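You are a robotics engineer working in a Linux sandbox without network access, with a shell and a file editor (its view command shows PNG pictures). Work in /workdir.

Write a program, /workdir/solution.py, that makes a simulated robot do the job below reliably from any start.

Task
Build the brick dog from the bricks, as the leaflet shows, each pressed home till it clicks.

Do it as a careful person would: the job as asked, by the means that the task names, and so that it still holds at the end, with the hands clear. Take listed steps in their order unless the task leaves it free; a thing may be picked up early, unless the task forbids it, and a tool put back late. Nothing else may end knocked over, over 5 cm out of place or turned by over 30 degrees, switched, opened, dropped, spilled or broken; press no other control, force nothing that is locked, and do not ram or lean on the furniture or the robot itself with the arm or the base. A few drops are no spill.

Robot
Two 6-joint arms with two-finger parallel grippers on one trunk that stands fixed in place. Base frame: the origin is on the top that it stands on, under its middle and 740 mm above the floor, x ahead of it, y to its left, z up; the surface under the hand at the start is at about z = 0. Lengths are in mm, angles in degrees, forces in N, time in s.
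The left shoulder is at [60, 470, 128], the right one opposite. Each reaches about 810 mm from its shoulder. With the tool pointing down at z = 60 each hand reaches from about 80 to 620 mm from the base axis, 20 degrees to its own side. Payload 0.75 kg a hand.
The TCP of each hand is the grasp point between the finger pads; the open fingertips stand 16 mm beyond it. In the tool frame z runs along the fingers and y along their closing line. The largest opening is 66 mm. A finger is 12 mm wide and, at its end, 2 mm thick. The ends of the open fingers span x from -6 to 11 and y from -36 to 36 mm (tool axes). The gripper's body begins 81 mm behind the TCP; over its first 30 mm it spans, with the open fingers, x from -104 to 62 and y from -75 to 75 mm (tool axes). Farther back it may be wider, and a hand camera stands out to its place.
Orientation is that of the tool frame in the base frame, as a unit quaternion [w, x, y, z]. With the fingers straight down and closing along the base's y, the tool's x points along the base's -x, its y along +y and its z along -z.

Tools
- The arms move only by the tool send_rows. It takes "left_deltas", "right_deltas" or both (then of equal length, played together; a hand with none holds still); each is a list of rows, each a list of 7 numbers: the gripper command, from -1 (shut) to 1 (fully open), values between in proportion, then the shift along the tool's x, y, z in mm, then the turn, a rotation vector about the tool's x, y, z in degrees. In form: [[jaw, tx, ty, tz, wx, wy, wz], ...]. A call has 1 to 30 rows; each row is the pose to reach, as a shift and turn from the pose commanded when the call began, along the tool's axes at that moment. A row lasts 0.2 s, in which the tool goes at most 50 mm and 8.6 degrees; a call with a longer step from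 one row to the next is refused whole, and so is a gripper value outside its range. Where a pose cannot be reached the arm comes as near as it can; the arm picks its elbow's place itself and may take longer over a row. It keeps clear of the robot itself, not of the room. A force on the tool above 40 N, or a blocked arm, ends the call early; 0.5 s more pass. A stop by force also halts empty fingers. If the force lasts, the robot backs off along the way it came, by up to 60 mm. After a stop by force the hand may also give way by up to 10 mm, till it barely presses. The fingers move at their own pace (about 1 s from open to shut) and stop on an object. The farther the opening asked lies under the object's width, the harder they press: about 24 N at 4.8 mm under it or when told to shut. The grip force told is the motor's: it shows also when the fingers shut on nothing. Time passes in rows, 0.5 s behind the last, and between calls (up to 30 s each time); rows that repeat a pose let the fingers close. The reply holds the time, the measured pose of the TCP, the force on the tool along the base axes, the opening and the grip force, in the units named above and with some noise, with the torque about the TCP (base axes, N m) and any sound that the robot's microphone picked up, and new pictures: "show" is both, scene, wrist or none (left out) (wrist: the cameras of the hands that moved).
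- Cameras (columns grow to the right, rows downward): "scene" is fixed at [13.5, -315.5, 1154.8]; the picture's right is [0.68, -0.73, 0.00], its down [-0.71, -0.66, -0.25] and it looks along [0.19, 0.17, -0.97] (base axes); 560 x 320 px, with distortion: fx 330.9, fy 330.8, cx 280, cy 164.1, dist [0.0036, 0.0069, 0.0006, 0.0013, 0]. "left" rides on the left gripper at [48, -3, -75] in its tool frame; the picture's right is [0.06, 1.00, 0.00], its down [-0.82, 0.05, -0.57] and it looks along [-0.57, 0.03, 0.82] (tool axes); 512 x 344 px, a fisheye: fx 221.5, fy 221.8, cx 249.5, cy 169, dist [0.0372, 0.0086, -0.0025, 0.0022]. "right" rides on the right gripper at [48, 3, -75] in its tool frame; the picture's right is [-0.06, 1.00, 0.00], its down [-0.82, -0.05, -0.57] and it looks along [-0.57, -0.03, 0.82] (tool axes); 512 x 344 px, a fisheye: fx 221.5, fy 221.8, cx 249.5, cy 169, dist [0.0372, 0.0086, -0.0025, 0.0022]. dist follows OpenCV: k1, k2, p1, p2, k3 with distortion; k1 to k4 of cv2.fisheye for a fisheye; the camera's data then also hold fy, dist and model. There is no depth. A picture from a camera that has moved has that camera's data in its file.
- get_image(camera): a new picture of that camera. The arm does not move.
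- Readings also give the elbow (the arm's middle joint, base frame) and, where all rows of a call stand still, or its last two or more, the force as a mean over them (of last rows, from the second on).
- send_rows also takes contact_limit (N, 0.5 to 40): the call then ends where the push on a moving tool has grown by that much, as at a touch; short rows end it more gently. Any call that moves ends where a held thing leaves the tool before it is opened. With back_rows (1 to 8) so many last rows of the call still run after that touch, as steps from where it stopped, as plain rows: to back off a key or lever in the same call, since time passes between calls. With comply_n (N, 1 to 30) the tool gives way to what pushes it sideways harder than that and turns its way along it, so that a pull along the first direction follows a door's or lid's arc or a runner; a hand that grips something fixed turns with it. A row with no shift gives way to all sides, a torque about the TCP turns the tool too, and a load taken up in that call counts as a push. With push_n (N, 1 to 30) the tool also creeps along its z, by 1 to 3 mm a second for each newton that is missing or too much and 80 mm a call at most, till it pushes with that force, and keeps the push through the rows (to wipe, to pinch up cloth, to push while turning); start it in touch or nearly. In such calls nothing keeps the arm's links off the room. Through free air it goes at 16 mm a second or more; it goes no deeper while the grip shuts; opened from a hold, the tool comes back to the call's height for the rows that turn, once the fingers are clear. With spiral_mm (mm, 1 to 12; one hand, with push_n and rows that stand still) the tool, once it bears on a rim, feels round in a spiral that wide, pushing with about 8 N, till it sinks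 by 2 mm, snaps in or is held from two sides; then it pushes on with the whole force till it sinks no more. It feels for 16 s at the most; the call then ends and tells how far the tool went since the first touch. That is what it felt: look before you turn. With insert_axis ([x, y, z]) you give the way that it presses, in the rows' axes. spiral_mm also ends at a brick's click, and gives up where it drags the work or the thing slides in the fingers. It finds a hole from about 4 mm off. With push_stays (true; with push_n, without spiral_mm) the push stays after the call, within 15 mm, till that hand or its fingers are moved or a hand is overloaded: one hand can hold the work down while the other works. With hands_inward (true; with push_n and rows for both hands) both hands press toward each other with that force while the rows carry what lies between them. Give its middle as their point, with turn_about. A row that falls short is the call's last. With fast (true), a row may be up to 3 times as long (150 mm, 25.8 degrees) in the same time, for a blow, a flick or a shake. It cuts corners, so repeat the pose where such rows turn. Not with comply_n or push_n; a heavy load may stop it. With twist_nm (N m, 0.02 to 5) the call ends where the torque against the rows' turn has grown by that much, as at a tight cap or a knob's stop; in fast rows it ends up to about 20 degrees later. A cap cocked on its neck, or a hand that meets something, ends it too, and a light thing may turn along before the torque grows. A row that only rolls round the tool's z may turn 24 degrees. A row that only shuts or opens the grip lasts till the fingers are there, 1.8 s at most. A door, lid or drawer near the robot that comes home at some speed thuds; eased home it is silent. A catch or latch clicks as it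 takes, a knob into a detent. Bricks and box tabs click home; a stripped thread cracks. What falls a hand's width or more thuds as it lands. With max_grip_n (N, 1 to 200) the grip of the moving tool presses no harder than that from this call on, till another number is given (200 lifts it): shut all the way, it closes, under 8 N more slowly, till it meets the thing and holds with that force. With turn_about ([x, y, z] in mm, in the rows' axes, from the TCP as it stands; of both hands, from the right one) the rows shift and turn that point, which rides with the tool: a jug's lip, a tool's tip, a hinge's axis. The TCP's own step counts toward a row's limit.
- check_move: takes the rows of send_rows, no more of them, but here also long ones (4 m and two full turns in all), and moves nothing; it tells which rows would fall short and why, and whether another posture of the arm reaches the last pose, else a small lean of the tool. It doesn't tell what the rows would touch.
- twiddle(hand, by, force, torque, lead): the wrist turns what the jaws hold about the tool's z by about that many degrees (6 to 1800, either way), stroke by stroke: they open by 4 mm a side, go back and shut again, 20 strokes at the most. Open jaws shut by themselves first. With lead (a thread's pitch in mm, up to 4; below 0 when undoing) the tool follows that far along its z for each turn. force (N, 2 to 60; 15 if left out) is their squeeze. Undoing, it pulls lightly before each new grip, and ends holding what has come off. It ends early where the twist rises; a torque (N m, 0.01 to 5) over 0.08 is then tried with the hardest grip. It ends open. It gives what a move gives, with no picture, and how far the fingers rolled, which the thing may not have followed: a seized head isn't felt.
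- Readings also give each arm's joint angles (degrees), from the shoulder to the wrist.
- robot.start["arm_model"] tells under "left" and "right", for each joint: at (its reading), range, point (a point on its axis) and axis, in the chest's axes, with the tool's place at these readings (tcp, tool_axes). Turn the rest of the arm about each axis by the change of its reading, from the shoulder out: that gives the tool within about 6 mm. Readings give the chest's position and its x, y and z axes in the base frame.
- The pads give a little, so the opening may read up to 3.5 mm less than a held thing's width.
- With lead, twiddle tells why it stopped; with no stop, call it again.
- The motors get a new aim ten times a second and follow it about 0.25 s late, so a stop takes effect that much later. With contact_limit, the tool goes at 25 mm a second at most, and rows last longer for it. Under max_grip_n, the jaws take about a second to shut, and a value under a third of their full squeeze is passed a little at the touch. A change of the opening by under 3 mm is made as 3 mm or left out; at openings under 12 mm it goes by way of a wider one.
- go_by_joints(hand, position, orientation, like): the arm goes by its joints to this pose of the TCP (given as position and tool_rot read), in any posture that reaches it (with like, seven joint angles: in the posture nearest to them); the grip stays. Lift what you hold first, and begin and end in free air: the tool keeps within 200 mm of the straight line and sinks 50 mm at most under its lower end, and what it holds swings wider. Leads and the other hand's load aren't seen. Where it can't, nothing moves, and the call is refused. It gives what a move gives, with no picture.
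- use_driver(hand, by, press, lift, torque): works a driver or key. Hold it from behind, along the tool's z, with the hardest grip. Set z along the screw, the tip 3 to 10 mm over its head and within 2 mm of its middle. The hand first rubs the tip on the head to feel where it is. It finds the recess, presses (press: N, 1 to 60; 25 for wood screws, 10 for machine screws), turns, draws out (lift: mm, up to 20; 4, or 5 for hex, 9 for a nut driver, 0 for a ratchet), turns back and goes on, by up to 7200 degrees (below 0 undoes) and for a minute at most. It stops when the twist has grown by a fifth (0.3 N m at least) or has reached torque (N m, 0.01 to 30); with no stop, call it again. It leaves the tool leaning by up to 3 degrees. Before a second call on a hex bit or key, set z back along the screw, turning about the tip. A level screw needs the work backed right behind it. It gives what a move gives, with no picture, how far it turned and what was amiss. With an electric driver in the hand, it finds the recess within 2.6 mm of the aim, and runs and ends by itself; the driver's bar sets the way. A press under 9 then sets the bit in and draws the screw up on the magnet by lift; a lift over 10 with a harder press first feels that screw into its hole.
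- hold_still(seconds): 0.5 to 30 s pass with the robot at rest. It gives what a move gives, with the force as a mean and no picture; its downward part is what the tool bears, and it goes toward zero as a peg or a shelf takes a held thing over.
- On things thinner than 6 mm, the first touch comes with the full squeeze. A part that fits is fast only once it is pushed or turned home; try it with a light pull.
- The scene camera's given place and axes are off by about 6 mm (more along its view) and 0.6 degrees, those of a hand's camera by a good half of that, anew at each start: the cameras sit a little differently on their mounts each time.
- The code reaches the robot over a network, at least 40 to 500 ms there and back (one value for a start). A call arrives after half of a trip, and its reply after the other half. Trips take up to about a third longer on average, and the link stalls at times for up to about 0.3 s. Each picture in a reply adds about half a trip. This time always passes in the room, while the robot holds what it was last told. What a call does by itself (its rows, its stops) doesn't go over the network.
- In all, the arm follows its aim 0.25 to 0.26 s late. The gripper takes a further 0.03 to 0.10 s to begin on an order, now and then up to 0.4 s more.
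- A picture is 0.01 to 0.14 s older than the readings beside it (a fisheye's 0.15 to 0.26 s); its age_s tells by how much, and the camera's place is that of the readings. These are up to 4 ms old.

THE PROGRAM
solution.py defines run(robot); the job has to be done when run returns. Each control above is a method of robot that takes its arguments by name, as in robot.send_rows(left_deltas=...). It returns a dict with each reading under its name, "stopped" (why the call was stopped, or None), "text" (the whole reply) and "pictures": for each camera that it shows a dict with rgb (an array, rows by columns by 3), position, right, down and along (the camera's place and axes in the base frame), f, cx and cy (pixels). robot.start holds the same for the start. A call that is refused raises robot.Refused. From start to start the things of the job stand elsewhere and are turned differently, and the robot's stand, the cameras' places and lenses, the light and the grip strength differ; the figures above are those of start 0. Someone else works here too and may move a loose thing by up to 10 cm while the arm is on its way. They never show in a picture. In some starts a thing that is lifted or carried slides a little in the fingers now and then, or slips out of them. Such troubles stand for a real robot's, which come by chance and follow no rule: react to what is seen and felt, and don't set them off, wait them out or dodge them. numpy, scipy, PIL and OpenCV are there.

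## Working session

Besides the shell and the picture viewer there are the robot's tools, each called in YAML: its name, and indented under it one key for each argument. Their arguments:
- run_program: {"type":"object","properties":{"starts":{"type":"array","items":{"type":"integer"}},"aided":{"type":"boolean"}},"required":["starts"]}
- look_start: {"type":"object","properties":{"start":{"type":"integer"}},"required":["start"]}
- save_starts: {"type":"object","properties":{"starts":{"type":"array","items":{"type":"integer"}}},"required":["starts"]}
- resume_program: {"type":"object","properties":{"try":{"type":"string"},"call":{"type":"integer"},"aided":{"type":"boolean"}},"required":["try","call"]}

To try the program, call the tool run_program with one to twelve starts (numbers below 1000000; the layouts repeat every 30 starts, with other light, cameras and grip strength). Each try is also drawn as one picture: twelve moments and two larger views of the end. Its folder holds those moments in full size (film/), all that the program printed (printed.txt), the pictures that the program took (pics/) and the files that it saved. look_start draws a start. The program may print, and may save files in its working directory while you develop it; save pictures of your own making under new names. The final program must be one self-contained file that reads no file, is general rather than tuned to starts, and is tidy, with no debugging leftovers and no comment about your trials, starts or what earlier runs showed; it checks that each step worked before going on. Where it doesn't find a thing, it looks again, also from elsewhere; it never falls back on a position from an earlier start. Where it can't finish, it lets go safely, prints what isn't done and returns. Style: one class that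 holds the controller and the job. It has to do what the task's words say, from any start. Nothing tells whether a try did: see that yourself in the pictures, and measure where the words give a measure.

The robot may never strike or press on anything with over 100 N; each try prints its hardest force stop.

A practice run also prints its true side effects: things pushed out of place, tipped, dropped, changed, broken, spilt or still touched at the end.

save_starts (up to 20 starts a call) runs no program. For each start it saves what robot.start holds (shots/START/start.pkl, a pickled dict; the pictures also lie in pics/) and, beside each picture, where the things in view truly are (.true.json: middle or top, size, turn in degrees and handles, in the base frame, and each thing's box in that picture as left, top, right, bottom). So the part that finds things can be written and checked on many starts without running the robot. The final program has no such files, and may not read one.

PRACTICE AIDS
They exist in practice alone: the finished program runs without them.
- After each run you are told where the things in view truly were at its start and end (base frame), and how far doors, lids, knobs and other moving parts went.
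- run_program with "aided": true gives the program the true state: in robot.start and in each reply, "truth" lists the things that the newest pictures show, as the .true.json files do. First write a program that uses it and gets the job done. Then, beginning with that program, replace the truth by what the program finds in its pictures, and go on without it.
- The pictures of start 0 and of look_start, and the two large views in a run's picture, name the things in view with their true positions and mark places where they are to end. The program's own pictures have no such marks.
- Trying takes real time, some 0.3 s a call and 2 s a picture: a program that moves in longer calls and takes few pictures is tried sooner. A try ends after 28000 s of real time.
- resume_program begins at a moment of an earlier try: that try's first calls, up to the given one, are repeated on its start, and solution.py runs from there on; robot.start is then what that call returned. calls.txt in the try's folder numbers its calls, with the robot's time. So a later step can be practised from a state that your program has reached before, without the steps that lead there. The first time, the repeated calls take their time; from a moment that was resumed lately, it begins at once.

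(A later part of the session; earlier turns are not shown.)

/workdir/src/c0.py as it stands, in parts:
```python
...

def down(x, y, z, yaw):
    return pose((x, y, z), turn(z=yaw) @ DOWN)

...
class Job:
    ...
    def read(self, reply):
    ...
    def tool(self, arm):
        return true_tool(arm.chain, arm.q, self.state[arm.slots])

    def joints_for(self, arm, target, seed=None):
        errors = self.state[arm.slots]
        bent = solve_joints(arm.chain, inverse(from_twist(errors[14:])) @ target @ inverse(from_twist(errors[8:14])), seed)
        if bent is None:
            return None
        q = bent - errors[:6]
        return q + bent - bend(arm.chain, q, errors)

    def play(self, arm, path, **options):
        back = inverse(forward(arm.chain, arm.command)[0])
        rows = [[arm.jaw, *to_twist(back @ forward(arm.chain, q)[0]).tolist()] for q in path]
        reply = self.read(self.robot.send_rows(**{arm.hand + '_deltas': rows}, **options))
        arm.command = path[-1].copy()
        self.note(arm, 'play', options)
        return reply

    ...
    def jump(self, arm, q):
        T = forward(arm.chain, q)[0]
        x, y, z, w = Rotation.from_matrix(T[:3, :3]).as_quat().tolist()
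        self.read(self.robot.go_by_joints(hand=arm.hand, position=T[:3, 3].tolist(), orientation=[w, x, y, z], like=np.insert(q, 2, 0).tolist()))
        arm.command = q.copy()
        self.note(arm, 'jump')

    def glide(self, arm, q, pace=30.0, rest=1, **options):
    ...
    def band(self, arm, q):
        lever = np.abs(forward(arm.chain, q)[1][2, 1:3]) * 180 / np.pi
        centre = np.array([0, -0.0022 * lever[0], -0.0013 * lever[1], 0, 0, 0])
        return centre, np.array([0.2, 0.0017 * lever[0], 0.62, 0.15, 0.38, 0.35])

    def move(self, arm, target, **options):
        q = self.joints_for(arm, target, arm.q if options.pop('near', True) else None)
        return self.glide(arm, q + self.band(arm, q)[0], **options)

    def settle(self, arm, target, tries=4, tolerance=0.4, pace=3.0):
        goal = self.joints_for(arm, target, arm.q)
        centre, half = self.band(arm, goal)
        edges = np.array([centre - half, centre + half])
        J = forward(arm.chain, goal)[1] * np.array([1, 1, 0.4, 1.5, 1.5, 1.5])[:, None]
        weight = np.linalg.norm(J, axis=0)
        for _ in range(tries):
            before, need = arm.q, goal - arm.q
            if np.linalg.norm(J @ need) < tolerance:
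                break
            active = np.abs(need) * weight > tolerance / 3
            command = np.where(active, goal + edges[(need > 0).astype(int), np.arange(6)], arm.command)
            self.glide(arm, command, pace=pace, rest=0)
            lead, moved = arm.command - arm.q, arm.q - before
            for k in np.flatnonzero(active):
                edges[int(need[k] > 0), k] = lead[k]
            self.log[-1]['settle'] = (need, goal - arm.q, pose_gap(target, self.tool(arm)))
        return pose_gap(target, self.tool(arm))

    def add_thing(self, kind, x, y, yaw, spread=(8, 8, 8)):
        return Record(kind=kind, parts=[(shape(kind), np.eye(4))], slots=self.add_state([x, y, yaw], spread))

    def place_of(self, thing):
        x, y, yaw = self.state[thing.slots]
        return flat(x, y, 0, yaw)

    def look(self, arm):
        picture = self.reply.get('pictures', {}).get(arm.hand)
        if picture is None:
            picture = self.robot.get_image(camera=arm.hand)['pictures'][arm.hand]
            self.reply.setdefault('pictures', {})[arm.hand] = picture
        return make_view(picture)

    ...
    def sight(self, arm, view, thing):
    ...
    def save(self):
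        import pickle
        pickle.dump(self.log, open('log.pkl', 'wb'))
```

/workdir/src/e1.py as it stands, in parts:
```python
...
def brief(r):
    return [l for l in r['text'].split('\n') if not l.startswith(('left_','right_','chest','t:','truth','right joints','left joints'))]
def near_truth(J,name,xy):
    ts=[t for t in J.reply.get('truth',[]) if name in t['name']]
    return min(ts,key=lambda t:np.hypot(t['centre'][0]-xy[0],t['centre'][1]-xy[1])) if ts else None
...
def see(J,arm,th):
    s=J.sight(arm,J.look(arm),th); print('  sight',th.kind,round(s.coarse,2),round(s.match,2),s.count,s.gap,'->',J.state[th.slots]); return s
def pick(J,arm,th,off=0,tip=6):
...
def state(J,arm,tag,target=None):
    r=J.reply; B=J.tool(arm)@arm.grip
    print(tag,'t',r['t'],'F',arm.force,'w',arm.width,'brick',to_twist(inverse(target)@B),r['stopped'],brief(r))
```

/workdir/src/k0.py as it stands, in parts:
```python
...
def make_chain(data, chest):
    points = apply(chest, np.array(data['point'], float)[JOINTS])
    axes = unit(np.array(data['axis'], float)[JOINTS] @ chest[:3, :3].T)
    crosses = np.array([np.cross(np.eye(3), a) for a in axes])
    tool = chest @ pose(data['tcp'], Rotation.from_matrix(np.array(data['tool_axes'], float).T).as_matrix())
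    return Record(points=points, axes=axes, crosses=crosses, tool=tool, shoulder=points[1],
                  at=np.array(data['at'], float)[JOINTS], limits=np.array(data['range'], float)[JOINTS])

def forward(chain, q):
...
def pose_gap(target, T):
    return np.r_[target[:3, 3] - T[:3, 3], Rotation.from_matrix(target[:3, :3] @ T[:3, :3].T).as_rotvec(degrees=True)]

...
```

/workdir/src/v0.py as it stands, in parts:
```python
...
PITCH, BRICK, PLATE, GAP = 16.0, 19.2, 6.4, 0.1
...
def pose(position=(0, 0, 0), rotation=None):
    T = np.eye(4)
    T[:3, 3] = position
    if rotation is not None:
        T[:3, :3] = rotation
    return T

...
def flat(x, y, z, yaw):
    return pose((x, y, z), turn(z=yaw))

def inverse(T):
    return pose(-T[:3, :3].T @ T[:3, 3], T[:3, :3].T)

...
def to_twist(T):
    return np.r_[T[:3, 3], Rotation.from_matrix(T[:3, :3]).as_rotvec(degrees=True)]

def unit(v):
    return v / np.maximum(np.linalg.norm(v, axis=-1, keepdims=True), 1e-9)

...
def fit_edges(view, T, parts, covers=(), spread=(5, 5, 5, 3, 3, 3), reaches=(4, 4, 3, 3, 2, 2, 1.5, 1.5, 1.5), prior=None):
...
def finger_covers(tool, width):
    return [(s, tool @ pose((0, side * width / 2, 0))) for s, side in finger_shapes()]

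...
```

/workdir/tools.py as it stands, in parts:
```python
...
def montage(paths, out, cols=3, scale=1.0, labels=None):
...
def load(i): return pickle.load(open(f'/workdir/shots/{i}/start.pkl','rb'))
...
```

```bash
cd /workdir
cat > src/r4.py <<'E'
def run(robot):
    J=Job(robot); arm=J.arms[1]; rng=np.random.default_rng(1)
    try:
      for where in ((300,-300,130),(400,-100,130)):
        J.jump(arm,J.joints_for(arm,down(*where,0)))
        w=np.array([0,0,0,1,1,1.])
        S={'direct':[0],'kick1':[-1,0],'ramp':[-1,-.75,-.5,-.25,0],'slow':np.linspace(-1,0,11),'over':[.3,0],'dither':[.9,-.75,.6,-.45,.3,-.15,0],'dither2':[.9,.9,-.7,-.7,.5,.5,-.35,-.35,.2,.2,0],'dither3':[(-1)**k*.5*(1-k/14) for k in range(15)]}
        for name,seq in S.items():
            for k in range(12):
                d=rng.uniform(-.4,.4,6)*w; goal=np.where(w>0,arm.q+d,arm.command); q0=arm.q.copy()
                J.play(arm,[goal+s*np.sign(d)*w for s in seq]); J.log[-1]['tag']=(where,name,d,arm.q-q0)
        for k in range(12):
            q0=arm.q.copy(); d=np.array([0,1.6 if k%6==0 else -1.6 if k%6==3 else 0.6 if k%6<3 else -.6,0,0,0,0])
            J.play(arm,[arm.command+d*(i+1)/4 for i in range(4)]); J.log[-1]['tag']=(where,'j2',d,arm.q-q0)
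        w=np.ones(6)
        for name in ('dither','dither3','slow'):
          for k in range(12):
            d=rng.uniform(-.4,.4,6); goal=arm.q+d+J.band(arm,arm.q)[0]; q0=arm.q.copy()
            J.play(arm,[goal+s*np.array([.6,0,1.6,1,1,1]) for s in S[name]]); J.log[-1]['tag']=(where,'all '+name,d,arm.q-q0)
    finally: J.save()
E
cat src/v0.py src/k0.py src/c0.py src/e1.py src/r4.py > solution.py
```

```text
(no output)
```

run_program:
  starts: [0]
  aided: true

```text
start 0: the program ran to its end; ended at 624 s after 290 calls; force stops 0; side effects: none; picture: runs/013_start0/film.png
truly, at the start (base frame, mm): green base plate middle [302.0, -206.0, 5.0], turned 89.0 degrees; white two-by-four brick middle [417.0, -166.0, 12.0], turned 79.0 degrees; white two-by-four brick middle [180.0, -271.0, 12.0], turned 28.0 degrees; red round brick middle [248.0, -575.0, 12.0], turned -33.0 degrees; orange two-by-two brick middle [161.0, -353.0, 12.0], turned -154.0 degrees; orange two-by-two brick middle [300.0, -417.0, 12.0], turned 51.0 degrees; white two-by-eight brick middle [100.0, -116.0, 12.0], turned 19.0 degrees; orange two-by-two brick middle [314.0, -637.0, 12.0], turned -177.0 degrees; black two-by-three brick middle [162.0, 131.0, 12.0], turned 53.0 degrees; orange two-by-three brick middle [327.0, -61.0, 12.0], turned 41.0 degrees; orange two-by-two sloped brick middle [240.0, 117.0, 12.0], turned 65.0 degrees; blue two-by-three building plate middle [389.0, -401.0, 5.0], turned -170.0 degrees; white one-by-two brick middle [303.0, 122.0, 12.0], turned -92.0 degrees; white two-by-four brick middle [423.0, -288.0, 12.0], turned -121.0 degrees; orange two-by-four brick middle [282.0, 270.0, 12.0], turned 83.0 degrees; black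 round plate middle [178.0, -500.0, 5.0], turned 95.0 degrees
truly, at the end (base frame, mm): green base plate middle [302.0, -206.0, 5.0], turned 89.0 degrees; white two-by-four brick middle [417.0, -166.0, 12.0], turned 79.0 degrees; white two-by-four brick middle [180.0, -271.0, 12.0], turned 28.0 degrees; red round brick middle [248.0, -575.0, 12.0], turned -33.0 degrees; orange two-by-two brick middle [161.0, -353.0, 12.0], turned -154.0 degrees; orange two-by-two brick middle [300.0, -417.0, 12.0], turned 51.0 degrees; white two-by-eight brick middle [100.0, -116.0, 12.0], turned 19.0 degrees; orange two-by-two brick middle [314.0, -637.0, 12.0], turned -177.0 degrees; black two-by-three brick middle [162.0, 131.0, 12.0], turned 53.0 degrees; orange two-by-three brick middle [327.0, -61.0, 12.0], turned 41.0 degrees; orange two-by-two sloped brick middle [240.0, 117.0, 12.0], turned 65.0 degrees; blue two-by-three building plate middle [389.0, -401.0, 5.0], turned -170.0 degrees; white one-by-two brick middle [303.0, 122.0, 12.0], turned -92.0 degrees; white two-by-four brick middle [423.0, -288.0, 12.0], turned -121.0 degrees; orange two-by-four brick middle [282.0, 270.0, 12.0], turned 83.0 degrees; black round plate middle [178.0, -500.0, 5.0], turned 95.0 degrees
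```

```bash
cd /workdir && python - <<'E'
from dev import *
L=pickle.load(open('runs/013_start0/log.pkl','rb'))
G={}
for l in L:
    if 'tag' in l: G.setdefault(l['tag'][:2],[]).append(l['tag'][2:])
for k,v in G.items():
    d=np.array([a for a,b in v]); m=np.array([b for a,b in v]); e=(m-d)*(np.where(d==0,1,np.sign(d)) if not k[1].startswith('all') else 1)
    print(k[0][0],'%-12s'%k[1],'mean',e.mean(0),'sd',e.std(0))
    if k[1]=='j2': print(m)
E
```

```text
300 direct       mean [-0.02 -0.01  0.01 -0.15 -0.14 -0.1 ] sd [0.06 0.04 0.04 0.11 0.15 0.16]
300 kick1        mean [ 0.   -0.02  0.01 -0.22 -0.21 -0.24] sd [0.04 0.06 0.05 0.08 0.12 0.14]
300 ramp         mean [-0.01 -0.01  0.01 -0.22 -0.18 -0.24] sd [0.06 0.06 0.06 0.12 0.13 0.13]
300 slow         mean [ 0.01  0.   -0.01 -0.2  -0.15 -0.23] sd [0.13 0.03 0.03 0.15 0.1  0.17]
300 over         mean [-0.    0.   -0.   -0.03 -0.    0.04] sd [0.04 0.03 0.05 0.1  0.15 0.12]
300 dither       mean [ 0.01  0.   -0.    0.02 -0.02 -0.08] sd [0.06 0.06 0.07 0.09 0.13 0.19]
300 dither2      mean [-0.01 -0.01  0.01 -0.02  0.02 -0.02] sd [0.05 0.08 0.07 0.1  0.16 0.11]
300 dither3      mean [-0.    0.   -0.   -0.02 -0.02 -0.03] sd [0.08 0.06 0.05 0.09 0.11 0.18]
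300 j2           mean [ 0.01 -0.28 -0.01  0.01  0.01  0.02] sd [0.05 0.54 0.07 0.08 0.14 0.14]
[[ 0.01  1.01  0.07  0.02  0.16 -0.01]
 [-0.08  0.77  0.08  0.12 -0.09 -0.14]
 [ 0.05  0.87 -0.01 -0.12  0.19  0.09]
 [ 0.04 -0.47 -0.16  0.02  0.06  0.15]
 [ 0.   -0.73 -0.04  0.05  0.04  0.1 ]
 [ 0.07 -0.75 -0.03  0.01 -0.21  0.18]
 [-0.02  0.55  0.05 -0.02 -0.03 -0.02]
 [-0.08  0.61  0.11  0.06 -0.05 -0.34]
 [ 0.09  0.46 -0.04 -0.03  0.15  0.1 ]
 [ 0.   -0.34 -0.02 -0.15  0.17  0.07]
 [-0.03 -0.54 -0.1   0.12  0.    0.04]
 [ 0.02 -0.73  0.01  0.01 -0.27  0.02]]
300 all dither   mean [ 0.06  0.05  0.06 -0.02 -0.07  0.05] sd [0.13 0.23 0.14 0.1  0.12 0.09]
300 all dither3  mean [ 0.01 -0.03 -0.02 -0.01  0.06 -0.04] sd [0.09 0.18 0.08 0.08 0.11 0.14]
300 all slow     mean [-0.03 -0.07 -0.31 -0.02 -0.26 -0.1 ] sd [0.08 0.21 0.08 0.14 0.13 0.12]
400 direct       mean [-0.01  0.02 -0.02 -0.17 -0.16 -0.22] sd [0.04 0.04 0.06 0.12 0.13 0.15]
400 kick1        mean [ 0.    0.   -0.   -0.21 -0.21 -0.2 ] sd [0.02 0.08 0.16 0.11 0.25 0.08]
400 ramp         mean [ 0.    0.01  0.   -0.2  -0.21 -0.12] sd [0.02 0.06 0.08 0.12 0.15 0.12]
400 slow         mean [-0.    0.01 -0.   -0.27 -0.25 -0.14] sd [0.02 0.06 0.18 0.16 0.2  0.17]
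400 over         mean [-0.   -0.01  0.01 -0.04  0.03  0.13] sd [0.03 0.03 0.05 0.11 0.2  0.13]
400 dither       mean [ 0.    0.01 -0.    0.03 -0.    0.07] sd [0.04 0.04 0.18 0.07 0.18 0.1 ]
400 dither2      mean [-0.    0.01 -0.04 -0.02  0.07 -0.01] sd [0.04 0.08 0.22 0.09 0.11 0.12]
400 dither3      mean [ 0.   -0.01  0.03  0.01  0.02 -0.  ] sd [0.03 0.07 0.13 0.06 0.21 0.07]
400 j2           mean [-0.   -0.44 -0.02  0.01  0.04 -0.  ] sd [0.04 0.67 0.06 0.11 0.16 0.07]
[[-0.02  1.27 -0.11  0.01  0.39 -0.05]
 [-0.02  0.64 -0.04  0.12 -0.04  0.06]
 [ 0.11  0.46 -0.02 -0.22 -0.03  0.01]
 [-0.02 -0.06  0.04 -0.    0.03 -0.02]
 [-0.   -0.47  0.01  0.12 -0.19  0.1 ]
 [ 0.01 -0.62 -0.04 -0.11  0.26 -0.07]
 [ 0.02 -0.04  0.11  0.   -0.07  0.02]
 [-0.    0.54 -0.12  0.02 -0.1   0.09]
 [-0.03  0.84 -0.07  0.05  0.04 -0.05]
 [-0.01 -0.06 -0.04 -0.08  0.18 -0.11]
 [-0.05 -0.46  0.01  0.21 -0.13  0.05]
 [ 0.02 -0.57 -0.   -0.03  0.09 -0.07]]
400 all dither   mean [-0.01  0.1   0.08 -0.01 -0.14  0.05] sd [0.06 0.19 0.36 0.06 0.29 0.09]
400 all dither3  mean [ 0.03 -0.01  0.08 -0.02 -0.05  0.03] sd [0.05 0.24 0.15 0.08 0.16 0.1 ]
400 all slow     mean [-0.16 -0.07 -0.22 -0.06 -0.23 -0.27] sd [0.07 0.19 0.21 0.1  0.17 0.19]
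```

```bash
cd /workdir && python - <<'E'
from dev import *
exec(open('src/v0.py').read()+open('src/k0.py').read())
chain=make_chain(load(0)['arm_model']['right'],pose((0,0,128)))
L=pickle.load(open('runs/013_start0/log.pkl','rb'))
G={}
for l in L:
    if 'tag' in l:
        w,name,d,m=l['tag']; T,J=forward(chain,l['q']); u=unit((T[:3,3]-chain.shoulder)*[1,1,0]); B=np.array([u,[-u[1],u[0],0],[0,0,1]])
        e=J@(m-d)
        if name=='j2' or name.startswith('all'): e=e-J[:,1]*e[2]/J[2,1]
        G.setdefault((w,name),[]).append(np.r_[B@e[:3],B@e[3:]])
for k,v in G.items():
    print(k[0][0],'%-12s'%k[1],'mean',np.mean(v,0),'sd',np.std(v,0))
    if k[1]=='j2': print(np.array(v)[:,:2].T)
print([l['reply']['right_joint angles'] for l in L if l.get('tag',[0,0])[1]=='j2'][:12])
E
```

```text
300 direct       mean [ 0.04 -0.41 -0.02 -0.09 -0.03  0.04] sd [0.68 0.64 0.11 0.16 0.2  0.17]
300 kick1        mean [ 0.2   0.54  0.03  0.15 -0.08 -0.08] sd [0.89 0.54 0.24 0.15 0.25 0.26]
300 ramp         mean [ 0.31  0.    0.03  0.02 -0.11  0.08] sd [0.82 0.87 0.17 0.24 0.21 0.27]
300 slow         mean [-0.15 -0.25  0.02 -0.08  0.05 -0.13] sd [0.61 0.95 0.16 0.21 0.18 0.22]
300 over         mean [ 0.15 -0.03  0.01 -0.   -0.04 -0.03] sd [0.46 0.28 0.15 0.09 0.12 0.13]
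300 dither       mean [ 0.23  0.14  0.02  0.02 -0.06  0.07] sd [0.55 0.29 0.11 0.07 0.12 0.13]
300 dither2      mean [ 0.13 -0.22 -0.01 -0.04 -0.05 -0.  ] sd [0.49 0.36 0.18 0.08 0.13 0.09]
300 dither3      mean [ 0.17  0.02  0.02 -0.   -0.05  0.11] sd [0.33 0.29 0.21 0.09 0.11 0.12]
300 j2           mean [-0.    0.06 -0.    0.01  0.01 -0.02] sd [0.59 0.26 0.   0.07 0.14 0.1 ]
[[-0.92 -0.13 -0.61  0.65  0.1   0.91 -0.18 -0.4  -0.32 -0.52  0.55  0.88]
 [ 0.12 -0.05 -0.14  0.28  0.19  0.38 -0.18 -0.23  0.43 -0.43  0.25  0.16]]
300 all dither   mean [-0.07  0.27  0.   -0.01 -0.07  0.02] sd [0.66 0.59 0.   0.09 0.11 0.14]
300 all dither3  mean [-0.13  0.03  0.   -0.01  0.06  0.06] sd [0.44 0.42 0.   0.07 0.1  0.07]
300 all slow     mean [ 2.56 -0.26 -0.   -0.03 -0.28  0.07] sd [0.47 0.42 0.   0.13 0.12 0.11]
400 direct       mean [ 0.06  0.23 -0.04  0.08  0.   -0.02] sd [0.67 0.75 0.12 0.19 0.2  0.28]
400 kick1        mean [ 0.62 -0.47 -0.02 -0.14 -0.17  0.02] sd [0.9  0.68 0.41 0.19 0.25 0.21]
400 ramp         mean [ 0.41 -0.04 -0.11 -0.01 -0.11 -0.06] sd [0.87 0.81 0.21 0.23 0.23 0.16]
400 slow         mean [-0.43  0.75 -0.05  0.23  0.13  0.  ] sd [1.04 0.82 0.67 0.22 0.27 0.23]
400 over         mean [ 0.15  0.13 -0.01  0.04 -0.05  0.03] sd [0.69 0.38 0.17 0.11 0.19 0.18]
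400 dither       mean [ 0.15  0.07 -0.05  0.01 -0.03 -0.06] sd [0.58 0.35 0.85 0.07 0.13 0.11]
400 dither2      mean [-0.05  0.11  0.15  0.03  0.03 -0.05] sd [0.78 0.27 0.67 0.09 0.17 0.11]
400 dither3      mean [ 0.13  0.04 -0.11  0.01 -0.05 -0.04] sd [0.78 0.25 0.43 0.06 0.2  0.06]
400 j2           mean [-0.03  0.03  0.    0.01  0.03  0.  ] sd [0.52 0.24 0.   0.1  0.15 0.1 ]
[[-0.92  0.32  0.16 -0.25  0.66 -0.76 -0.19  0.81  0.15 -0.49  0.44 -0.29]
 [-0.14  0.2   0.21 -0.2   0.37 -0.32  0.22  0.03 -0.06 -0.4   0.32  0.08]]
400 all dither   mean [ 0.19 -0.12  0.   -0.02 -0.11 -0.06] sd [0.82 0.56 0.   0.06 0.19 0.08]
400 all dither3  mean [-0.17  0.23  0.   -0.02 -0.01  0.01] sd [0.45 0.39 0.   0.07 0.12 0.08]
400 all slow     mean [ 1.65 -1.76  0.   -0.09 -0.33  0.09] sd [0.6  0.57 0.   0.09 0.13 0.14]
[[35.2, -7.3, 0.0, 119.6, 1.2, 65.3, 33.6], [35.2, -6.5, 0.0, 119.6, 1.2, 65.3, 33.6], [35.2, -5.6, 0.0, 119.6, 1.2, 65.4, 33.5], [35.3, -6.1, 0.0, 119.5, 1.1, 65.4, 33.7], [35.3, -6.9, 0.0, 119.5, 1.1, 65.4, 33.9], [35.4, -7.6, 0.0, 119.5, 1.1, 65.2, 34.1], [35.3, -7.1, 0.0, 119.5, 1.1, 65.2, 34.0], [35.3, -6.4, 0.0, 119.5, 1.1, 65.3, 33.8], [35.3, -5.9, 0.0, 119.5, 1.1, 65.3, 33.8], [35.3, -6.3, 0.0, 119.5, 1.1, 65.5, 33.8], [35.3, -6.9, 0.0, 119.5, 1.1, 65.5, 33.9], [35.3, -7.6, 0.0, 119.5, 1.1, 65.2, 33.9]]
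```

```bash
cd /workdir
python - <<'E'
s=open('/workdir/src/c0.py').read()
a=s.index('    def settle('); b=s.index('    def add_thing(')
s=s[:a]+'''    def shake_in(self, arm, target, count=10, **options):
        goal = self.joints_for(arm, target, arm.q)
        command = goal + arm.lead
        start = arm.command
        ramp = int(np.ceil(np.linalg.norm(pose_gap(forward(arm.chain, command)[0], forward(arm.chain, start)[0])[:3]) / 5))
        path = [start + (command - start) * (k + 1) / ramp for k in range(ramp)]
        path += [command + (-1) ** k * (1 - k / count) * DITHER for k in range(count + 1)]
        self.play(arm, path, **options)
        arm.lead += 0.6 * (goal - arm.q)
        return pose_gap(target, self.tool(arm))

    def settle(self, arm, target, tries=4, tolerance=0.5):
        for _ in range(tries):
            gap = self.shake_in(arm, target)
            self.log[-1]['settle'] = gap
            if np.linalg.norm(gap * [1, 1, 0.4, 1, 1, 1]) < tolerance:
                break
        return gap

'''+s[b:]
s=s.replace("def down(","DITHER = np.array([0.3, 0, 0.8, 0.5, 0.5, 0.5])\n\ndef down(")
s=s.replace("        return self.glide(arm, q + self.band(arm, q)[0], **options)","        arm.lead = self.band(arm, q)[0]\n        return self.glide(arm, q + arm.lead, **options)")
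open('/workdir/src/c0.py','w').write(s)
E
cat > src/r3.py <<'E'
def rel(J,arm,P,spot):
    v=J.look(arm); T=inverse(arm.mount)@arm.grip
    f=fit_edges(v,T,arm.held.parts,finger_covers(inverse(arm.grip),arm.width),spread=(3,3,3,3,3,3)); arm.grip=arm.mount@f.T
    J.cov[P.slots,P.slots]+=1.0
    J.sight(arm,v,P)
    return to_twist(inverse(J.place_of(P)@spot)@J.tool(arm)@arm.grip)
def run(robot):
    J=Job(robot); arm=J.arms[1]; rng=np.random.default_rng(1)
    try:
        b=J.add_thing('orange 2x2',300,-417,51-90); P=J.add_thing('base',302,-206,89)
        J.jump(arm,J.joints_for(arm,down(300,-300,200,0)))
        pick(J,arm,b,off=90,tip=8)
        spot=flat(-64,0,PLATE,-90)
        def over(z,x=0,y=0): return J.place_of(P)@spot@pose((x,y,z))@inverse(arm.grip)
        J.move(arm,over(90),show='wrist'); see(J,arm,P)
        J.move(arm,over(45),pace=15,show='wrist'); see(J,arm,P)
        J.move(arm,over(14),pace=8,show='wrist'); see(J,arm,P)
        for rad in (1.3,1.3,1,1,1,0.7,0.7,0.7,0.4,0.4,0,0,0,0):
            a=rng.uniform(0,6.3); x,y=rad*np.cos(a),rad*np.sin(a)
            J.shake_in(arm,over(13,x,y),show='wrist'); rel(J,arm,P,spot)
            J.settle(arm,over(7,x,y),tolerance=0.6); g=rel(J,arm,P,spot)
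            d=np.array([0,1.,0,0,0,0]); d=J.joints_for(arm,pose((0,0,-1))@J.tool(arm),arm.q)-arm.q
            r=J.glide(arm,arm.command+d*(g[2]-2)+np.sign(d)*[0,0,.4,0,.2,0],pace=1,show='wrist'); h=rel(J,arm,P,spot)
            print('aim %.1f %.1f'%(x,y),'hover',g[:3],'touch',h,'F',arm.force,J.state[P.slots],brief(r))
            if h[2]<3.3: break
        for k in range(12):
            lever=forward(arm.chain,arm.q)[1][2]; d=-np.array([0,lever[1],lever[2]*1.0,0,0,0])/np.linalg.norm(lever[1:3])**2*3.0
            r=J.glide(arm,arm.command+d,pace=1,rest=0,show='wrist'); h=rel(J,arm,P,spot)
            print('press',h,'F',arm.force,'e',arm.command-arm.q,'grip z %.2f'%arm.grip[2,3],J.state[P.slots],brief(r))
            if 'click' in r['text'] or r['stopped']: break
        print(near_truth(J,'two-by-two',(300,-270)))
    finally: J.save()
E
cat src/v0.py src/k0.py src/c0.py src/e1.py src/r3.py > solution.py
```

```text
(no output)
```

run_program:
  starts: [0]
  aided: true

```text
start 0: the program crashed; ended at 20 s after 8 calls; force stops 0; side effects: none; picture: runs/014_start0/film.png
truly, at the start (base frame, mm): green base plate middle [302.0, -206.0, 5.0], turned 89.0 degrees; white two-by-four brick middle [417.0, -166.0, 12.0], turned 79.0 degrees; white two-by-four brick middle [180.0, -271.0, 12.0], turned 28.0 degrees; red round brick middle [248.0, -575.0, 12.0], turned -33.0 degrees; orange two-by-two brick middle [161.0, -353.0, 12.0], turned -154.0 degrees; orange two-by-two brick middle [300.0, -417.0, 12.0], turned 51.0 degrees; white two-by-eight brick middle [100.0, -116.0, 12.0], turned 19.0 degrees; orange two-by-two brick middle [314.0, -637.0, 12.0], turned -177.0 degrees; black two-by-three brick middle [162.0, 131.0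, 12.0], turned 53.0 degrees; orange two-by-three brick middle [327.0, -61.0, 12.0], turned 41.0 degrees; orange two-by-two sloped brick middle [240.0, 117.0, 12.0], turned 65.0 degrees; blue two-by-three building plate middle [389.0, -401.0, 5.0], turned -170.0 degrees; white one-by-two brick middle [303.0, 122.0, 12.0], turned -92.0 degrees; white two-by-four brick middle [423.0, -288.0, 12.0], turned -121.0 degrees; orange two-by-four brick middle [282.0, 270.0, 12.0], turned 83.0 degrees; black round plate middle [178.0, -500.0, 5.0], turned 95.0 degrees
truly, at the end (base frame, mm): green base plate middle [302.0, -206.0, 5.0], turned 89.0 degrees; white two-by-four brick middle [417.0, -166.0, 12.0], turned 79.0 degrees; white two-by-four brick middle [180.0, -271.0, 12.0], turned 28.0 degrees; red round brick middle [248.0, -575.0, 12.0], turned -33.0 degrees; orange two-by-two brick middle [161.0, -353.0, 12.0], turned -154.0 degrees; orange two-by-two brick middle [300.0, -417.0, 12.0], turned 51.0 degrees; white two-by-eight brick middle [100.0, -116.0, 12.0], turned 19.0 degrees; orange two-by-two brick middle [314.0, -637.0, 12.0], turned -177.0 degrees; black two-by-three brick middle [162.0, 131.0, 12.0], turned 53.0 degrees; orange two-by-three brick middle [327.0, -61.0, 12.0], turned 41.0 degrees; orange two-by-two sloped brick middle [240.0, 117.0, 12.0], turned 65.0 degrees; blue two-by-three building plate middle [389.0, -401.0, 5.0], turned -170.0 degrees; white one-by-two brick middle [303.0, 122.0, 12.0], turned -92.0 degrees; white two-by-four brick middle [423.0, -288.0, 12.0], turned -121.0 degrees; orange two-by-four brick middle [282.0, 270.0, 12.0], turned 83.0 degrees; orange two-by-two brick middle [543.0, 267.0, 12.0], turned 76.0 degrees
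  sight orange 2x2 0.84 0.7 224 [-2.31  7.29 -4.46  1.66  0.06 -3.56] -> [ 299.66 -415.99  -41.85]
  sight orange 2x2 0.79 0.75 226 [ 0.24 -0.33  0.82  0.65 -0.34 -0.43] -> [ 298.93 -416.94  -41.87]
 settle [-0.64  0.88  0.19  0.09 -0.16  0.08]
  sight orange 2x2 0.73 0.7 225 [ 0.22 -0.68  1.36  0.48 -0.84 -0.52] -> [ 299.35 -417.34  -41.59]
Traceback (most recent call last):
  File "solution.py", line 633, in run
    pick(J,arm,b,off=90,tip=8)
    ~~~~^^^^^^^^^^^^^^^^^^^^^^
  File "solution.py", line 614, in pick
    print(' settle',J.settle(arm,above(16+tip),pace=6)); see(J,arm,th)
                    ~~~~~~~~^^^^^^^^^^^^^^^^^^^^^^^^^^
TypeError: Job.settle() got an unexpected keyword argument 'pace'
```

```bash
cd /workdir && sed -i 's/above(16+tip),pace=6)/above(16+tip),tries=2)/' src/e1.py && cat src/v0.py src/k0.py src/c0.py src/e1.py src/r3.py > solution.py
```

```text
(no output)
```

run_program:
  starts: [0]
  aided: true

```text
start 0: the program ran to its end; ended at 258 s after 105 calls; force stops 1, the hardest at 40 N; side effects: beagle is still touched; picture: runs/015_start0/film.png
truly, at the start (base frame, mm): green base plate middle [302.0, -206.0, 5.0], turned 89.0 degrees; white two-by-four brick middle [417.0, -166.0, 12.0], turned 79.0 degrees; white two-by-four brick middle [180.0, -271.0, 12.0], turned 28.0 degrees; red round brick middle [248.0, -575.0, 12.0], turned -33.0 degrees; orange two-by-two brick middle [161.0, -353.0, 12.0], turned -154.0 degrees; orange two-by-two brick middle [300.0, -417.0, 12.0], turned 51.0 degrees; white two-by-eight brick middle [100.0, -116.0, 12.0], turned 19.0 degrees; orange two-by-two brick middle [314.0, -637.0, 12.0], turned -177.0 degrees; black two-by-three brick middle [162.0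, 131.0, 12.0], turned 53.0 degrees; orange two-by-three brick middle [327.0, -61.0, 12.0], turned 41.0 degrees; orange two-by-two sloped brick middle [240.0, 117.0, 12.0], turned 65.0 degrees; blue two-by-three building plate middle [389.0, -401.0, 5.0], turned -170.0 degrees; white one-by-two brick middle [303.0, 122.0, 12.0], turned -92.0 degrees; white two-by-four brick middle [423.0, -288.0, 12.0], turned -121.0 degrees; orange two-by-four brick middle [282.0, 270.0, 12.0], turned 83.0 degrees; black round plate middle [178.0, -500.0, 5.0], turned 95.0 degrees
truly, at the end (base frame, mm): green base plate middle [302.0, -207.0, 5.0], turned 89.0 degrees; white two-by-four brick middle [417.0, -166.0, 12.0], turned 79.0 degrees; white two-by-four brick middle [180.0, -271.0, 12.0], turned 28.0 degrees; red round brick middle [248.0, -575.0, 12.0], turned -33.0 degrees; orange two-by-two brick middle [161.0, -353.0, 12.0], turned -154.0 degrees; orange two-by-two brick middle [302.0, -270.0, 22.0], turned 89.0 degrees; white two-by-eight brick middle [100.0, -116.0, 12.0], turned 19.0 degrees; orange two-by-two brick middle [314.0, -637.0, 12.0], turned -177.0 degrees; black two-by-three brick middle [162.0, 131.0, 12.0], turned 53.0 degrees; orange two-by-three brick middle [327.0, -61.0, 12.0], turned 41.0 degrees; orange two-by-two sloped brick middle [240.0, 117.0, 12.0], turned 65.0 degrees; blue two-by-three building plate middle [389.0, -401.0, 5.0], turned -170.0 degrees; white one-by-two brick middle [303.0, 122.0, 12.0], turned -92.0 degrees; white two-by-four brick middle [423.0, -288.0, 12.0], turned -121.0 degrees; orange two-by-four brick middle [282.0, 270.0, 12.0], turned 83.0 degrees; orange two-by-two brick middle [543.0, 267.0, 12.0], turned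 76.0 degrees
2 -0.19  7.33] touch [ 1.35  0.66  4.27  0.54 -0.49 -0.2 ] F [ 2.   2.1 10.1] [ 302.49 -204.52   87.51] []
aim -0.6 0.4 hover [-0.41  0.41  7.9 ] touch [-0.07  0.75  4.72  0.68 -0.65 -0.12] F [0.3 1.7 5. ] [ 302.35 -204.66   87.68] []
aim -0.4 -0.1 hover [-0.62 -0.47  7.97] touch [ 1.88  1.75  4.45  0.69 -0.43  0.1 ] F [0.7 1.1 3.8] [ 302.29 -204.35   87.64] []
aim 0.4 0.1 hover [1.07 0.76 7.61] touch [ 1.9   1.52  5.59  0.68 -0.59  0.09] F [1.  1.1 4.3] [ 302.38 -204.52   87.72] []
aim 0.0 -0.0 hover [-0.35  0.17  8.02] touch [ 0.61  0.87  4.16  0.55 -0.32  0.12] F [ 1.1  2.5 10.5] [ 302.45 -204.35   87.68] []
aim -0.0 -0.0 hover [0.03 0.24 8.12] touch [ 1.09  1.18  4.73  0.73 -0.53  0.13] F [0.8 1.5 4.1] [ 301.92 -204.73   87.77] []
aim -0.0 0.0 hover [-0.06 -0.41  8.22] touch [ 1.3   0.78  4.06  0.57 -0.53 -0.03] F [ 1.   2.3 11.3] [ 302.1  -204.76   87.95] []
aim 0.0 -0.0 hover [-0.14  0.06  7.85] touch [ 1.54  1.59  4.39  0.64 -0.56 -0.04] F [1.3 1.9 4.1] [ 302.02 -204.62   87.89] []
press [ 1.39  1.48  4.08  0.67 -0.61 -0.02] F [-3.1 -1.5 10.9] e [0.   0.17 0.11 0.09 0.18 0.04] grip z 22.56 [ 302.09 -204.61   87.91] []
press [ 1.32  1.47  3.95  0.37 -0.35  0.  ] F [ 1.3  0.7 14.8] e [0.   0.48 0.36 0.08 0.22 0.04] grip z 22.51 [ 302.09 -204.67   87.93] []
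press [ 1.37  1.43  4.   -0.29 -0.14 -0.27] F [-0.2 -1.2 17.6] e [-0.    0.74  0.69  0.09  0.12  0.03] grip z 22.29 [ 302.01 -204.77   87.94] []
press [ 1.36  1.41  4.   -0.24 -0.05 -0.26] F [ 4.2  3.9 24. ] e [-0.02  1.06  0.96  0.09  0.14  0.02] grip z 22.20 [ 302.01 -204.68   87.96] []
press [ 1.32  1.44  3.9  -0.25  0.14 -0.14] F [ 5.   3.8 27.4] e [-0.03  1.39  1.19  0.09  0.18  0.01] grip z 22.12 [ 301.9  -204.68   88.  ] []
press [ 1.25  1.45  3.88 -0.09 -0.02 -0.14] F [ 2.6  1.7 30.2] e [-0.03  1.8   1.31  0.08  0.37  0.01] grip z 21.96 [ 301.85 -204.71   87.92] []
press [ 1.31  1.42  3.83 -0.01 -0.02 -0.14] F [ 2.1  0.6 36. ] e [-0.05  2.13  1.53  0.09  0.42 -0.17] grip z 21.84 [ 301.85 -204.69   87.82] []
press [ 1.26  1.36  4.31 -0.24 -0.03 -0.09] F [1.6 1.4 4. ] e [-0.08  2.54  1.81  0.25  0.35 -0.31] grip z 21.76 [ 301.98 -204.91   87.84] ['stops so far: 1, the hardest at 40 N', 'stopped in row 3 (right hand): the force on the tool passed its limit at 40 N (the readings are from after the stop); the commanded pose is now the measured one']
{'name': 'orange two-by-two brick', 'centre': [302.0, -270.0, 22.0], 'size': [32.0, 32.0, 23.0], 'yaw': 89.0, 'tilt': 0, 'foot_top_z': [11.0, 34.0]}
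```

```bash
cd /workdir && grep -E "^aim" runs/015_start0/printed.txt | head -8; python - <<'E'
from dev import *
L=pickle.load(open('runs/015_start0/log.pkl','rb'))
for i in range(len(L)-32,len(L)-6):
    l=L[i]; print(i,l['info'],'dq',l['q']-L[i-1]['q'],'dc',l['command']-L[i-1]['command'],'e',l['command']-l['q'],l.get('settle',np.zeros(6))[:3])
E
```

```text
aim -1.3 -0.1 hover [-2.21  0.35  6.49] touch [-0.56  0.85  4.27  0.38 -0.26  0.08] F [1.9 1.6 6.8] [ 302.36 -204.4    87.46] []
aim 1.2 -0.4 hover [ 0.01 -0.55  7.77] touch [ 2.48  0.99  4.21  0.39 -0.4   0.24] F [0.7 0.6 8.5] [ 302.5  -204.35   87.55] []
aim 0.6 0.8 hover [1.22 1.33 7.89] touch [ 2.32  2.31  4.63  0.53 -0.58  0.18] F [0.8 1.4 4.8] [ 302.18 -204.47   87.59] []
aim 1.0 -0.3 hover [ 1.32 -0.51  7.66] touch [ 2.57  0.56  4.11  0.57 -0.46  0.15] F [0.8 1.3 6.2] [ 302.55 -204.33   87.55] []
aim -0.4 0.9 hover [-0.09  0.78  7.63] touch [ 0.56  1.45  4.27  0.45 -0.51  0.1 ] F [ 1.6  1.5 10.8] [ 302.56 -204.42   87.45] []
aim -0.6 0.3 hover [-0.9   0.33  6.7 ] touch [ 0.64  1.71  4.85  0.69 -0.63  0.09] F [3.2 2.2 2.9] [ 302.7  -204.39   87.47] []
aim 0.3 -0.6 hover [ 0.42 -0.19  7.33] touch [ 1.35  0.66  4.27  0.54 -0.49 -0.2 ] F [ 2.   2.1 10.1] [ 302.49 -204.52   87.51] []
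aim -0.6 0.4 hover [-0.41  0.41  7.9 ] touch [-0.07  0.75  4.72  0.68 -0.65 -0.12] F [0.3 1.7 5. ] [ 302.35 -204.66   87.68] []
57 {} dq [ 0.05 -0.13  0.58  0.21 -1.14  0.06] dc [-0.03  0.45  0.46  0.12 -1.21  0.08] e [-0.01 -0.54 -0.59  0.02 -0.01  0.18] [ 0.7  -0.14 -1.58]
58 {} dq [ 0.03  0.12 -0.16 -0.3  -0.09  0.39] dc [-0.04  0.25 -0.1  -0.04  0.01  0.05] e [-0.09 -0.41 -0.53  0.28  0.09 -0.17] [-0.63 -0.44 -1.58]
59 {} dq [-0.13  0.09  0.02  0.29  0.25 -0.32] dc [-0.06  0.18 -0.01  0.14  0.06 -0.19] e [-0.02 -0.33 -0.56  0.13 -0.1  -0.04] [ 0.3   0.27 -0.99]
60 {'show': 'wrist'} dq [-0.01  0.64  0.04  0.06 -1.25 -0.07] dc [ 0.    0.76  0.84  0.   -1.4   0.  ] e [-0.01 -0.21  0.24  0.07 -0.25  0.03] [0. 0. 0.]
61 {'show': 'wrist'} dq [-0.02 -0.26 -0.93 -0.13  2.45  0.02] dc [ 0.09 -1.15 -1.6  -0.18  2.75  0.29] e [ 0.1  -1.09 -0.42  0.01  0.05  0.31] [0. 0. 0.]
62 {} dq [ 0.   -0.03  0.53  0.06 -1.06 -0.13] dc [-0.14  0.28  0.57  0.2  -1.25 -0.47] e [-0.04 -0.78 -0.38  0.16 -0.13 -0.03] [ 0.03 -0.3  -0.6 ]
63 {'show': 'wrist'} dq [-0.06  0.04  0.45  0.08 -1.29 -0.14] dc [ 0.    0.71  0.81  0.   -1.32  0.  ] e [ 0.02 -0.11 -0.02  0.08 -0.17  0.11] [0. 0. 0.]
64 {'show': 'wrist'} dq [ 0.03 -0.49 -0.69 -0.13  2.32  0.32] dc [ 0.07 -1.45 -1.18 -0.09  2.54  0.22] e [ 0.07 -1.07 -0.5   0.11  0.04  0.01] [0. 0. 0.]
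65 {} dq [ 0.18 -0.03  0.56  0.07 -1.45  0.11] dc [ 0.05  0.45  0.56  0.09 -1.37 -0.01] e [-0.07 -0.59 -0.5   0.13  0.12 -0.12] [-0.27 -0.95 -1.93]
66 {} dq [-0.02  0.03 -0.16  0.    0.13 -0.18] dc [-0.06  0.22 -0.02  0.01  0.08 -0.08] e [-0.11 -0.39 -0.36  0.14  0.06 -0.02] [-0.77 -1.24 -2.44]
67 {} dq [-0.2   0.2   0.07  0.29  0.21 -0.38] dc [-0.05  0.21  0.08  0.01 -0.    0.02] e [ 0.03 -0.38 -0.35 -0.14 -0.15  0.39] [ 0.16 -0.03 -1.05]
68 {'show': 'wrist'} dq [ 0.02  0.36  0.46 -0.08 -1.4   0.05] dc [ 0.    0.76  0.85  0.01 -1.41 -0.01] e [ 0.01  0.02  0.04 -0.05 -0.17  0.33] [0. 0. 0.]
69 {'show': 'wrist'} dq [ 0.16 -0.3  -0.8  -0.58  2.11  0.81] dc [ 0.07 -1.37 -1.35 -0.23  2.56  0.26] e [-0.08 -1.04 -0.51  0.3   0.28 -0.22] [0. 0. 0.]
70 {} dq [-0.26 -0.02  0.27  0.66 -0.67 -1.02] dc [-0.1   0.38  0.39  0.27 -0.94 -0.42] e [ 0.08 -0.64 -0.39 -0.09  0.01  0.39] [-0.2  -0.18 -1.16]
71 {'show': 'wrist'} dq [ 0.08  0.11  0.68 -0.06 -1.6   0.17] dc [ 0.    0.77  0.85  0.01 -1.43 -0.01] e [-0.    0.02 -0.21 -0.02  0.18  0.2 ] [0. 0. 0.]
72 {'show': 'wrist'} dq [ 0.06 -0.28 -1.   -0.16  2.65  0.45] dc [ 0.13 -1.48 -1.21 -0.2   2.53  0.38] e [ 0.06 -1.17 -0.42 -0.06  0.06  0.14] [0. 0. 0.]
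73 {} dq [ 0.03 -0.07  0.44 -0.23 -1.18  0.16] dc [-0.07  0.45  0.46  0.07 -1.27 -0.19] e [-0.04 -0.65 -0.4   0.24 -0.03 -0.21] [-0.43 -0.   -1.91]
74 {} dq [-0.08  0.01 -0.03  0.33 -0.08 -0.53] dc [-0.05  0.2   0.01  0.17 -0.06 -0.23] e [-0.01 -0.46 -0.36  0.08 -0.01  0.09] [-0.48 -0.62 -1.98]
75 {} dq [ 0.02  0.14  0.02 -0.18  0.17  0.38] dc [-0.    0.2   0.03 -0.03 -0.01  0.09] e [-0.03 -0.41 -0.36  0.24 -0.19 -0.2 ] [-0.02  0.3  -1.12]
76 {'show': 'wrist'} dq [-0.07  0.31  0.6   0.1  -1.72 -0.24] dc [ 0.    0.79  0.86  0.   -1.45  0.  ] e [ 0.04  0.07 -0.1   0.14  0.08  0.04] [0. 0. 0.]
77 {'show': 'wrist'} dq [-0.11 -0.36 -0.97  0.17  2.61 -0.41] dc [ 0.04 -1.44 -1.26 -0.05  2.47 -0.02] e [ 0.19 -1.01 -0.39 -0.08 -0.06  0.44] [0. 0. 0.]
78 {} dq [ 0.25 -0.01  0.77 -0.24 -1.47  0.62] dc [ 0.04  0.37  0.51  0.04 -1.24  0.12] e [-0.02 -0.62 -0.65  0.21  0.16 -0.06] [0.67 0.26 0.14]
79 {} dq [-0.13 -0.04 -0.18  0.31  0.24 -0.32] dc [-0.08  0.1  -0.16  0.11  0.15 -0.17] e [ 0.02 -0.47 -0.63  0.01  0.07  0.09] [ 0.4  -0.13 -0.85]
80 {'show': 'wrist'} dq [ 0.03  0.43  0.3  -0.07 -1.42  0.05] dc [ 0.    0.75  0.83  0.01 -1.38 -0.01] e [-0.   -0.16 -0.1   0.09  0.11  0.03] [0. 0. 0.]
81 {'show': 'wrist'} dq [-0.    0.02  0.05  0.   -0.07 -0.01] dc [0.   0.34 0.26 0.   0.   0.  ] e [0.   0.17 0.11 0.09 0.18 0.04] [0. 0. 0.]
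82 {'show': 'wrist'} dq [ 0.    0.03  0.01  0.   -0.04 -0.  ] dc [0.   0.34 0.26 0.   0.   0.  ] e [0.   0.48 0.36 0.08 0.22 0.04] [0. 0. 0.]
```

```bash
cd /workdir && python - <<'E'
s=open('/workdir/src/r3.py').read()
a=s.index('        for rad in'); b=s.index('        print(near_truth')
s=s[:a]+'''        J.shake_in(arm,over(13),show='wrist'); rel(J,arm,P,spot)
        lead=arm.lead.copy(); lead[1]=-0.15
        def press(limit):
          for k in range(12):
            lever=forward(arm.chain,arm.q)[1][2]; d=-np.array([0,lever[1],lever[2]*1.0,0,0,0])/np.linalg.norm(lever[1:3])**2*3.0
            r=J.glide(arm,arm.command+d,pace=1,rest=0,show='wrist'); h=rel(J,arm,P,spot)
            print('   press',h[:3],'F',arm.force[2],'grip z %.2f'%arm.grip[2,3],brief(r))
            if 'click' in r['text']: return True
            if r['stopped'] or arm.force[2]>limit: break
        for rad in (1.5,1.5,1.5,1,1,0.6,0.6,0,0,0,0,0):
            a=rng.uniform(0,6.3); x,y=rad*np.cos(a),rad*np.sin(a)
            path=[J.joints_for(arm,over(z,x,y),arm.q)+lead+(-1)**k*(1-k/15)*DITHER for k,z in enumerate(np.r_[np.linspace(13,3,12),3,3,3,3])]
            r=J.play(arm,path,show='wrist'); 
            goal=J.joints_for(arm,over(to_twist(inverse(J.place_of(P)@spot)@J.tool(arm)@arm.grip)[2],x,y),arm.q); err=goal-arm.q; err[1]=0
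            h=rel(J,arm,P,spot); lead+=0.5*err
            print('aim %.1f %.1f'%(x,y),'touch',h,'F',arm.force[2],err,brief(r))
            if np.hypot(*h[:2])<1.3:
                if press(22 if np.hypot(*h[:2])>0.6 else 33): break
            J.glide(arm,J.joints_for(arm,pose((0,0,12))@J.tool(arm),arm.q)+lead+[0,-1,0,0,0,0],pace=3,show='wrist'); rel(J,arm,P,spot)
'''+s[b:]
open('/workdir/src/r3.py','w').write(s)
E
sed -i "s/print('  sight'/0 and print('  sight'/" src/e1.py
cat src/v0.py src/k0.py src/c0.py src/e1.py src/r3.py > solution.py
```

```text
(no output)
```

run_program:
  starts: [0]
  aided: true

```text
start 0: the program ran to its end; ended at 48 s after 21 calls; force stops 0; side effects: beagle is still touched; picture: runs/016_start0/film.png
truly, at the start (base frame, mm): green base plate middle [302.0, -206.0, 5.0], turned 89.0 degrees; white two-by-four brick middle [417.0, -166.0, 12.0], turned 79.0 degrees; white two-by-four brick middle [180.0, -271.0, 12.0], turned 28.0 degrees; red round brick middle [248.0, -575.0, 12.0], turned -33.0 degrees; orange two-by-two brick middle [161.0, -353.0, 12.0], turned -154.0 degrees; orange two-by-two brick middle [300.0, -417.0, 12.0], turned 51.0 degrees; white two-by-eight brick middle [100.0, -116.0, 12.0], turned 19.0 degrees; orange two-by-two brick middle [314.0, -637.0, 12.0], turned -177.0 degrees; black two-by-three brick middle [162.0, 131.0, 12.0], turned 53.0 degrees; orange two-by-three brick middle [327.0, -61.0, 12.0], turned 41.0 degrees; orange two-by-two sloped brick middle [240.0, 117.0, 12.0], turned 65.0 degrees; blue two-by-three building plate middle [389.0, -401.0, 5.0], turned -170.0 degrees; white one-by-two brick middle [303.0, 122.0, 12.0], turned -92.0 degrees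; white two-by-four brick middle [423.0, -288.0, 12.0], turned -121.0 degrees; orange two-by-four brick middle [282.0, 270.0, 12.0], turned 83.0 degrees; black round plate middle [178.0, -500.0, 5.0], turned 95.0 degrees
truly, at the end (base frame, mm): green base plate middle [301.0, -207.0, 5.0], turned 89.0 degrees; white two-by-four brick middle [417.0, -166.0, 12.0], turned 79.0 degrees; white two-by-four brick middle [180.0, -271.0, 12.0], turned 28.0 degrees; red round brick middle [248.0, -575.0, 12.0], turned -33.0 degrees; orange two-by-two brick middle [161.0, -353.0, 12.0], turned -154.0 degrees; orange two-by-two brick middle [300.0, -271.0, 18.0], turned 89.0 degrees; white two-by-eight brick middle [100.0, -116.0, 12.0], turned 19.0 degrees; orange two-by-two brick middle [314.0, -637.0, 12.0], turned -177.0 degrees; black two-by-three brick middle [162.0, 131.0, 12.0], turned 53.0 degrees; orange two-by-three brick middle [327.0, -61.0, 12.0], turned 41.0 degrees; orange two-by-two sloped brick middle [240.0, 117.0, 12.0], turned 65.0 degrees; blue two-by-three building plate middle [389.0, -401.0, 5.0], turned -170.0 degrees; white one-by-two brick middle [303.0, 122.0, 12.0], turned -92.0 degrees; white two-by-four brick middle [423.0, -288.0, 12.0], turned -121.0 degrees; orange two-by-four brick middle [282.0, 270.0, 12.0], turned 83.0 degrees; orange two-by-two brick middle [543.0, 267.0, 12.0], turned 76.0 degrees
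 settle [ 0.68  1.42 -0.05  0.02 -0.11 -0.07]
 settle [ 1.45  0.11  0.65  0.16 -0.46  0.15]
closed 30.7 23.8 []
  inhand 0.65 212 [-0.91 -1.33  0.1   0.    0.03 -0.15] abs [ -3.41  -0.19 -23.09   0.21  -0.69 -90.07] sd [0.2  0.16 0.26 0.4  0.59 0.36]
  inhand 0.73 225 [-0.09  0.06 -0.2  -0.08  0.18  0.02] abs [ -3.35  -0.1  -23.29   0.29  -0.48 -90.05] sd [0.19 0.14 0.23 0.33 0.57 0.32]
aim -1.5 -0.1 touch [-0.08  0.02  3.44  0.14  0.03  0.15] F 4.6 [0.03 0.   0.01 0.05 0.08 0.04] []
   press [-0.05 -0.02  3.  ] F 6.7 grip z 22.56 []
   press [-0.06 -0.    1.96] F 10.4 grip z 22.60 []
   press [-0.09  0.05  0.03] F 11.1 grip z 22.58 ['heard: click']
{'name': 'orange two-by-two brick', 'centre': [300.0, -271.0, 18.0], 'size': [32.0, 32.0, 23.0], 'yaw': 89.0, 'tilt': 0, 'foot_top_z': [6.0, 30.0]}
```

```bash
cd /workdir
python - <<'E'
from tools import *
import cv2
ims=[cv2.cvtColor(load(i)['pictures']['scene']['rgb'][...,:3].copy(),cv2.COLOR_RGB2BGR) for i in range(0,30,2)]
montage(ims,'tmp/a.png',3,labels=list(range(0,30,2)))
E
```

```text
(no output)
```

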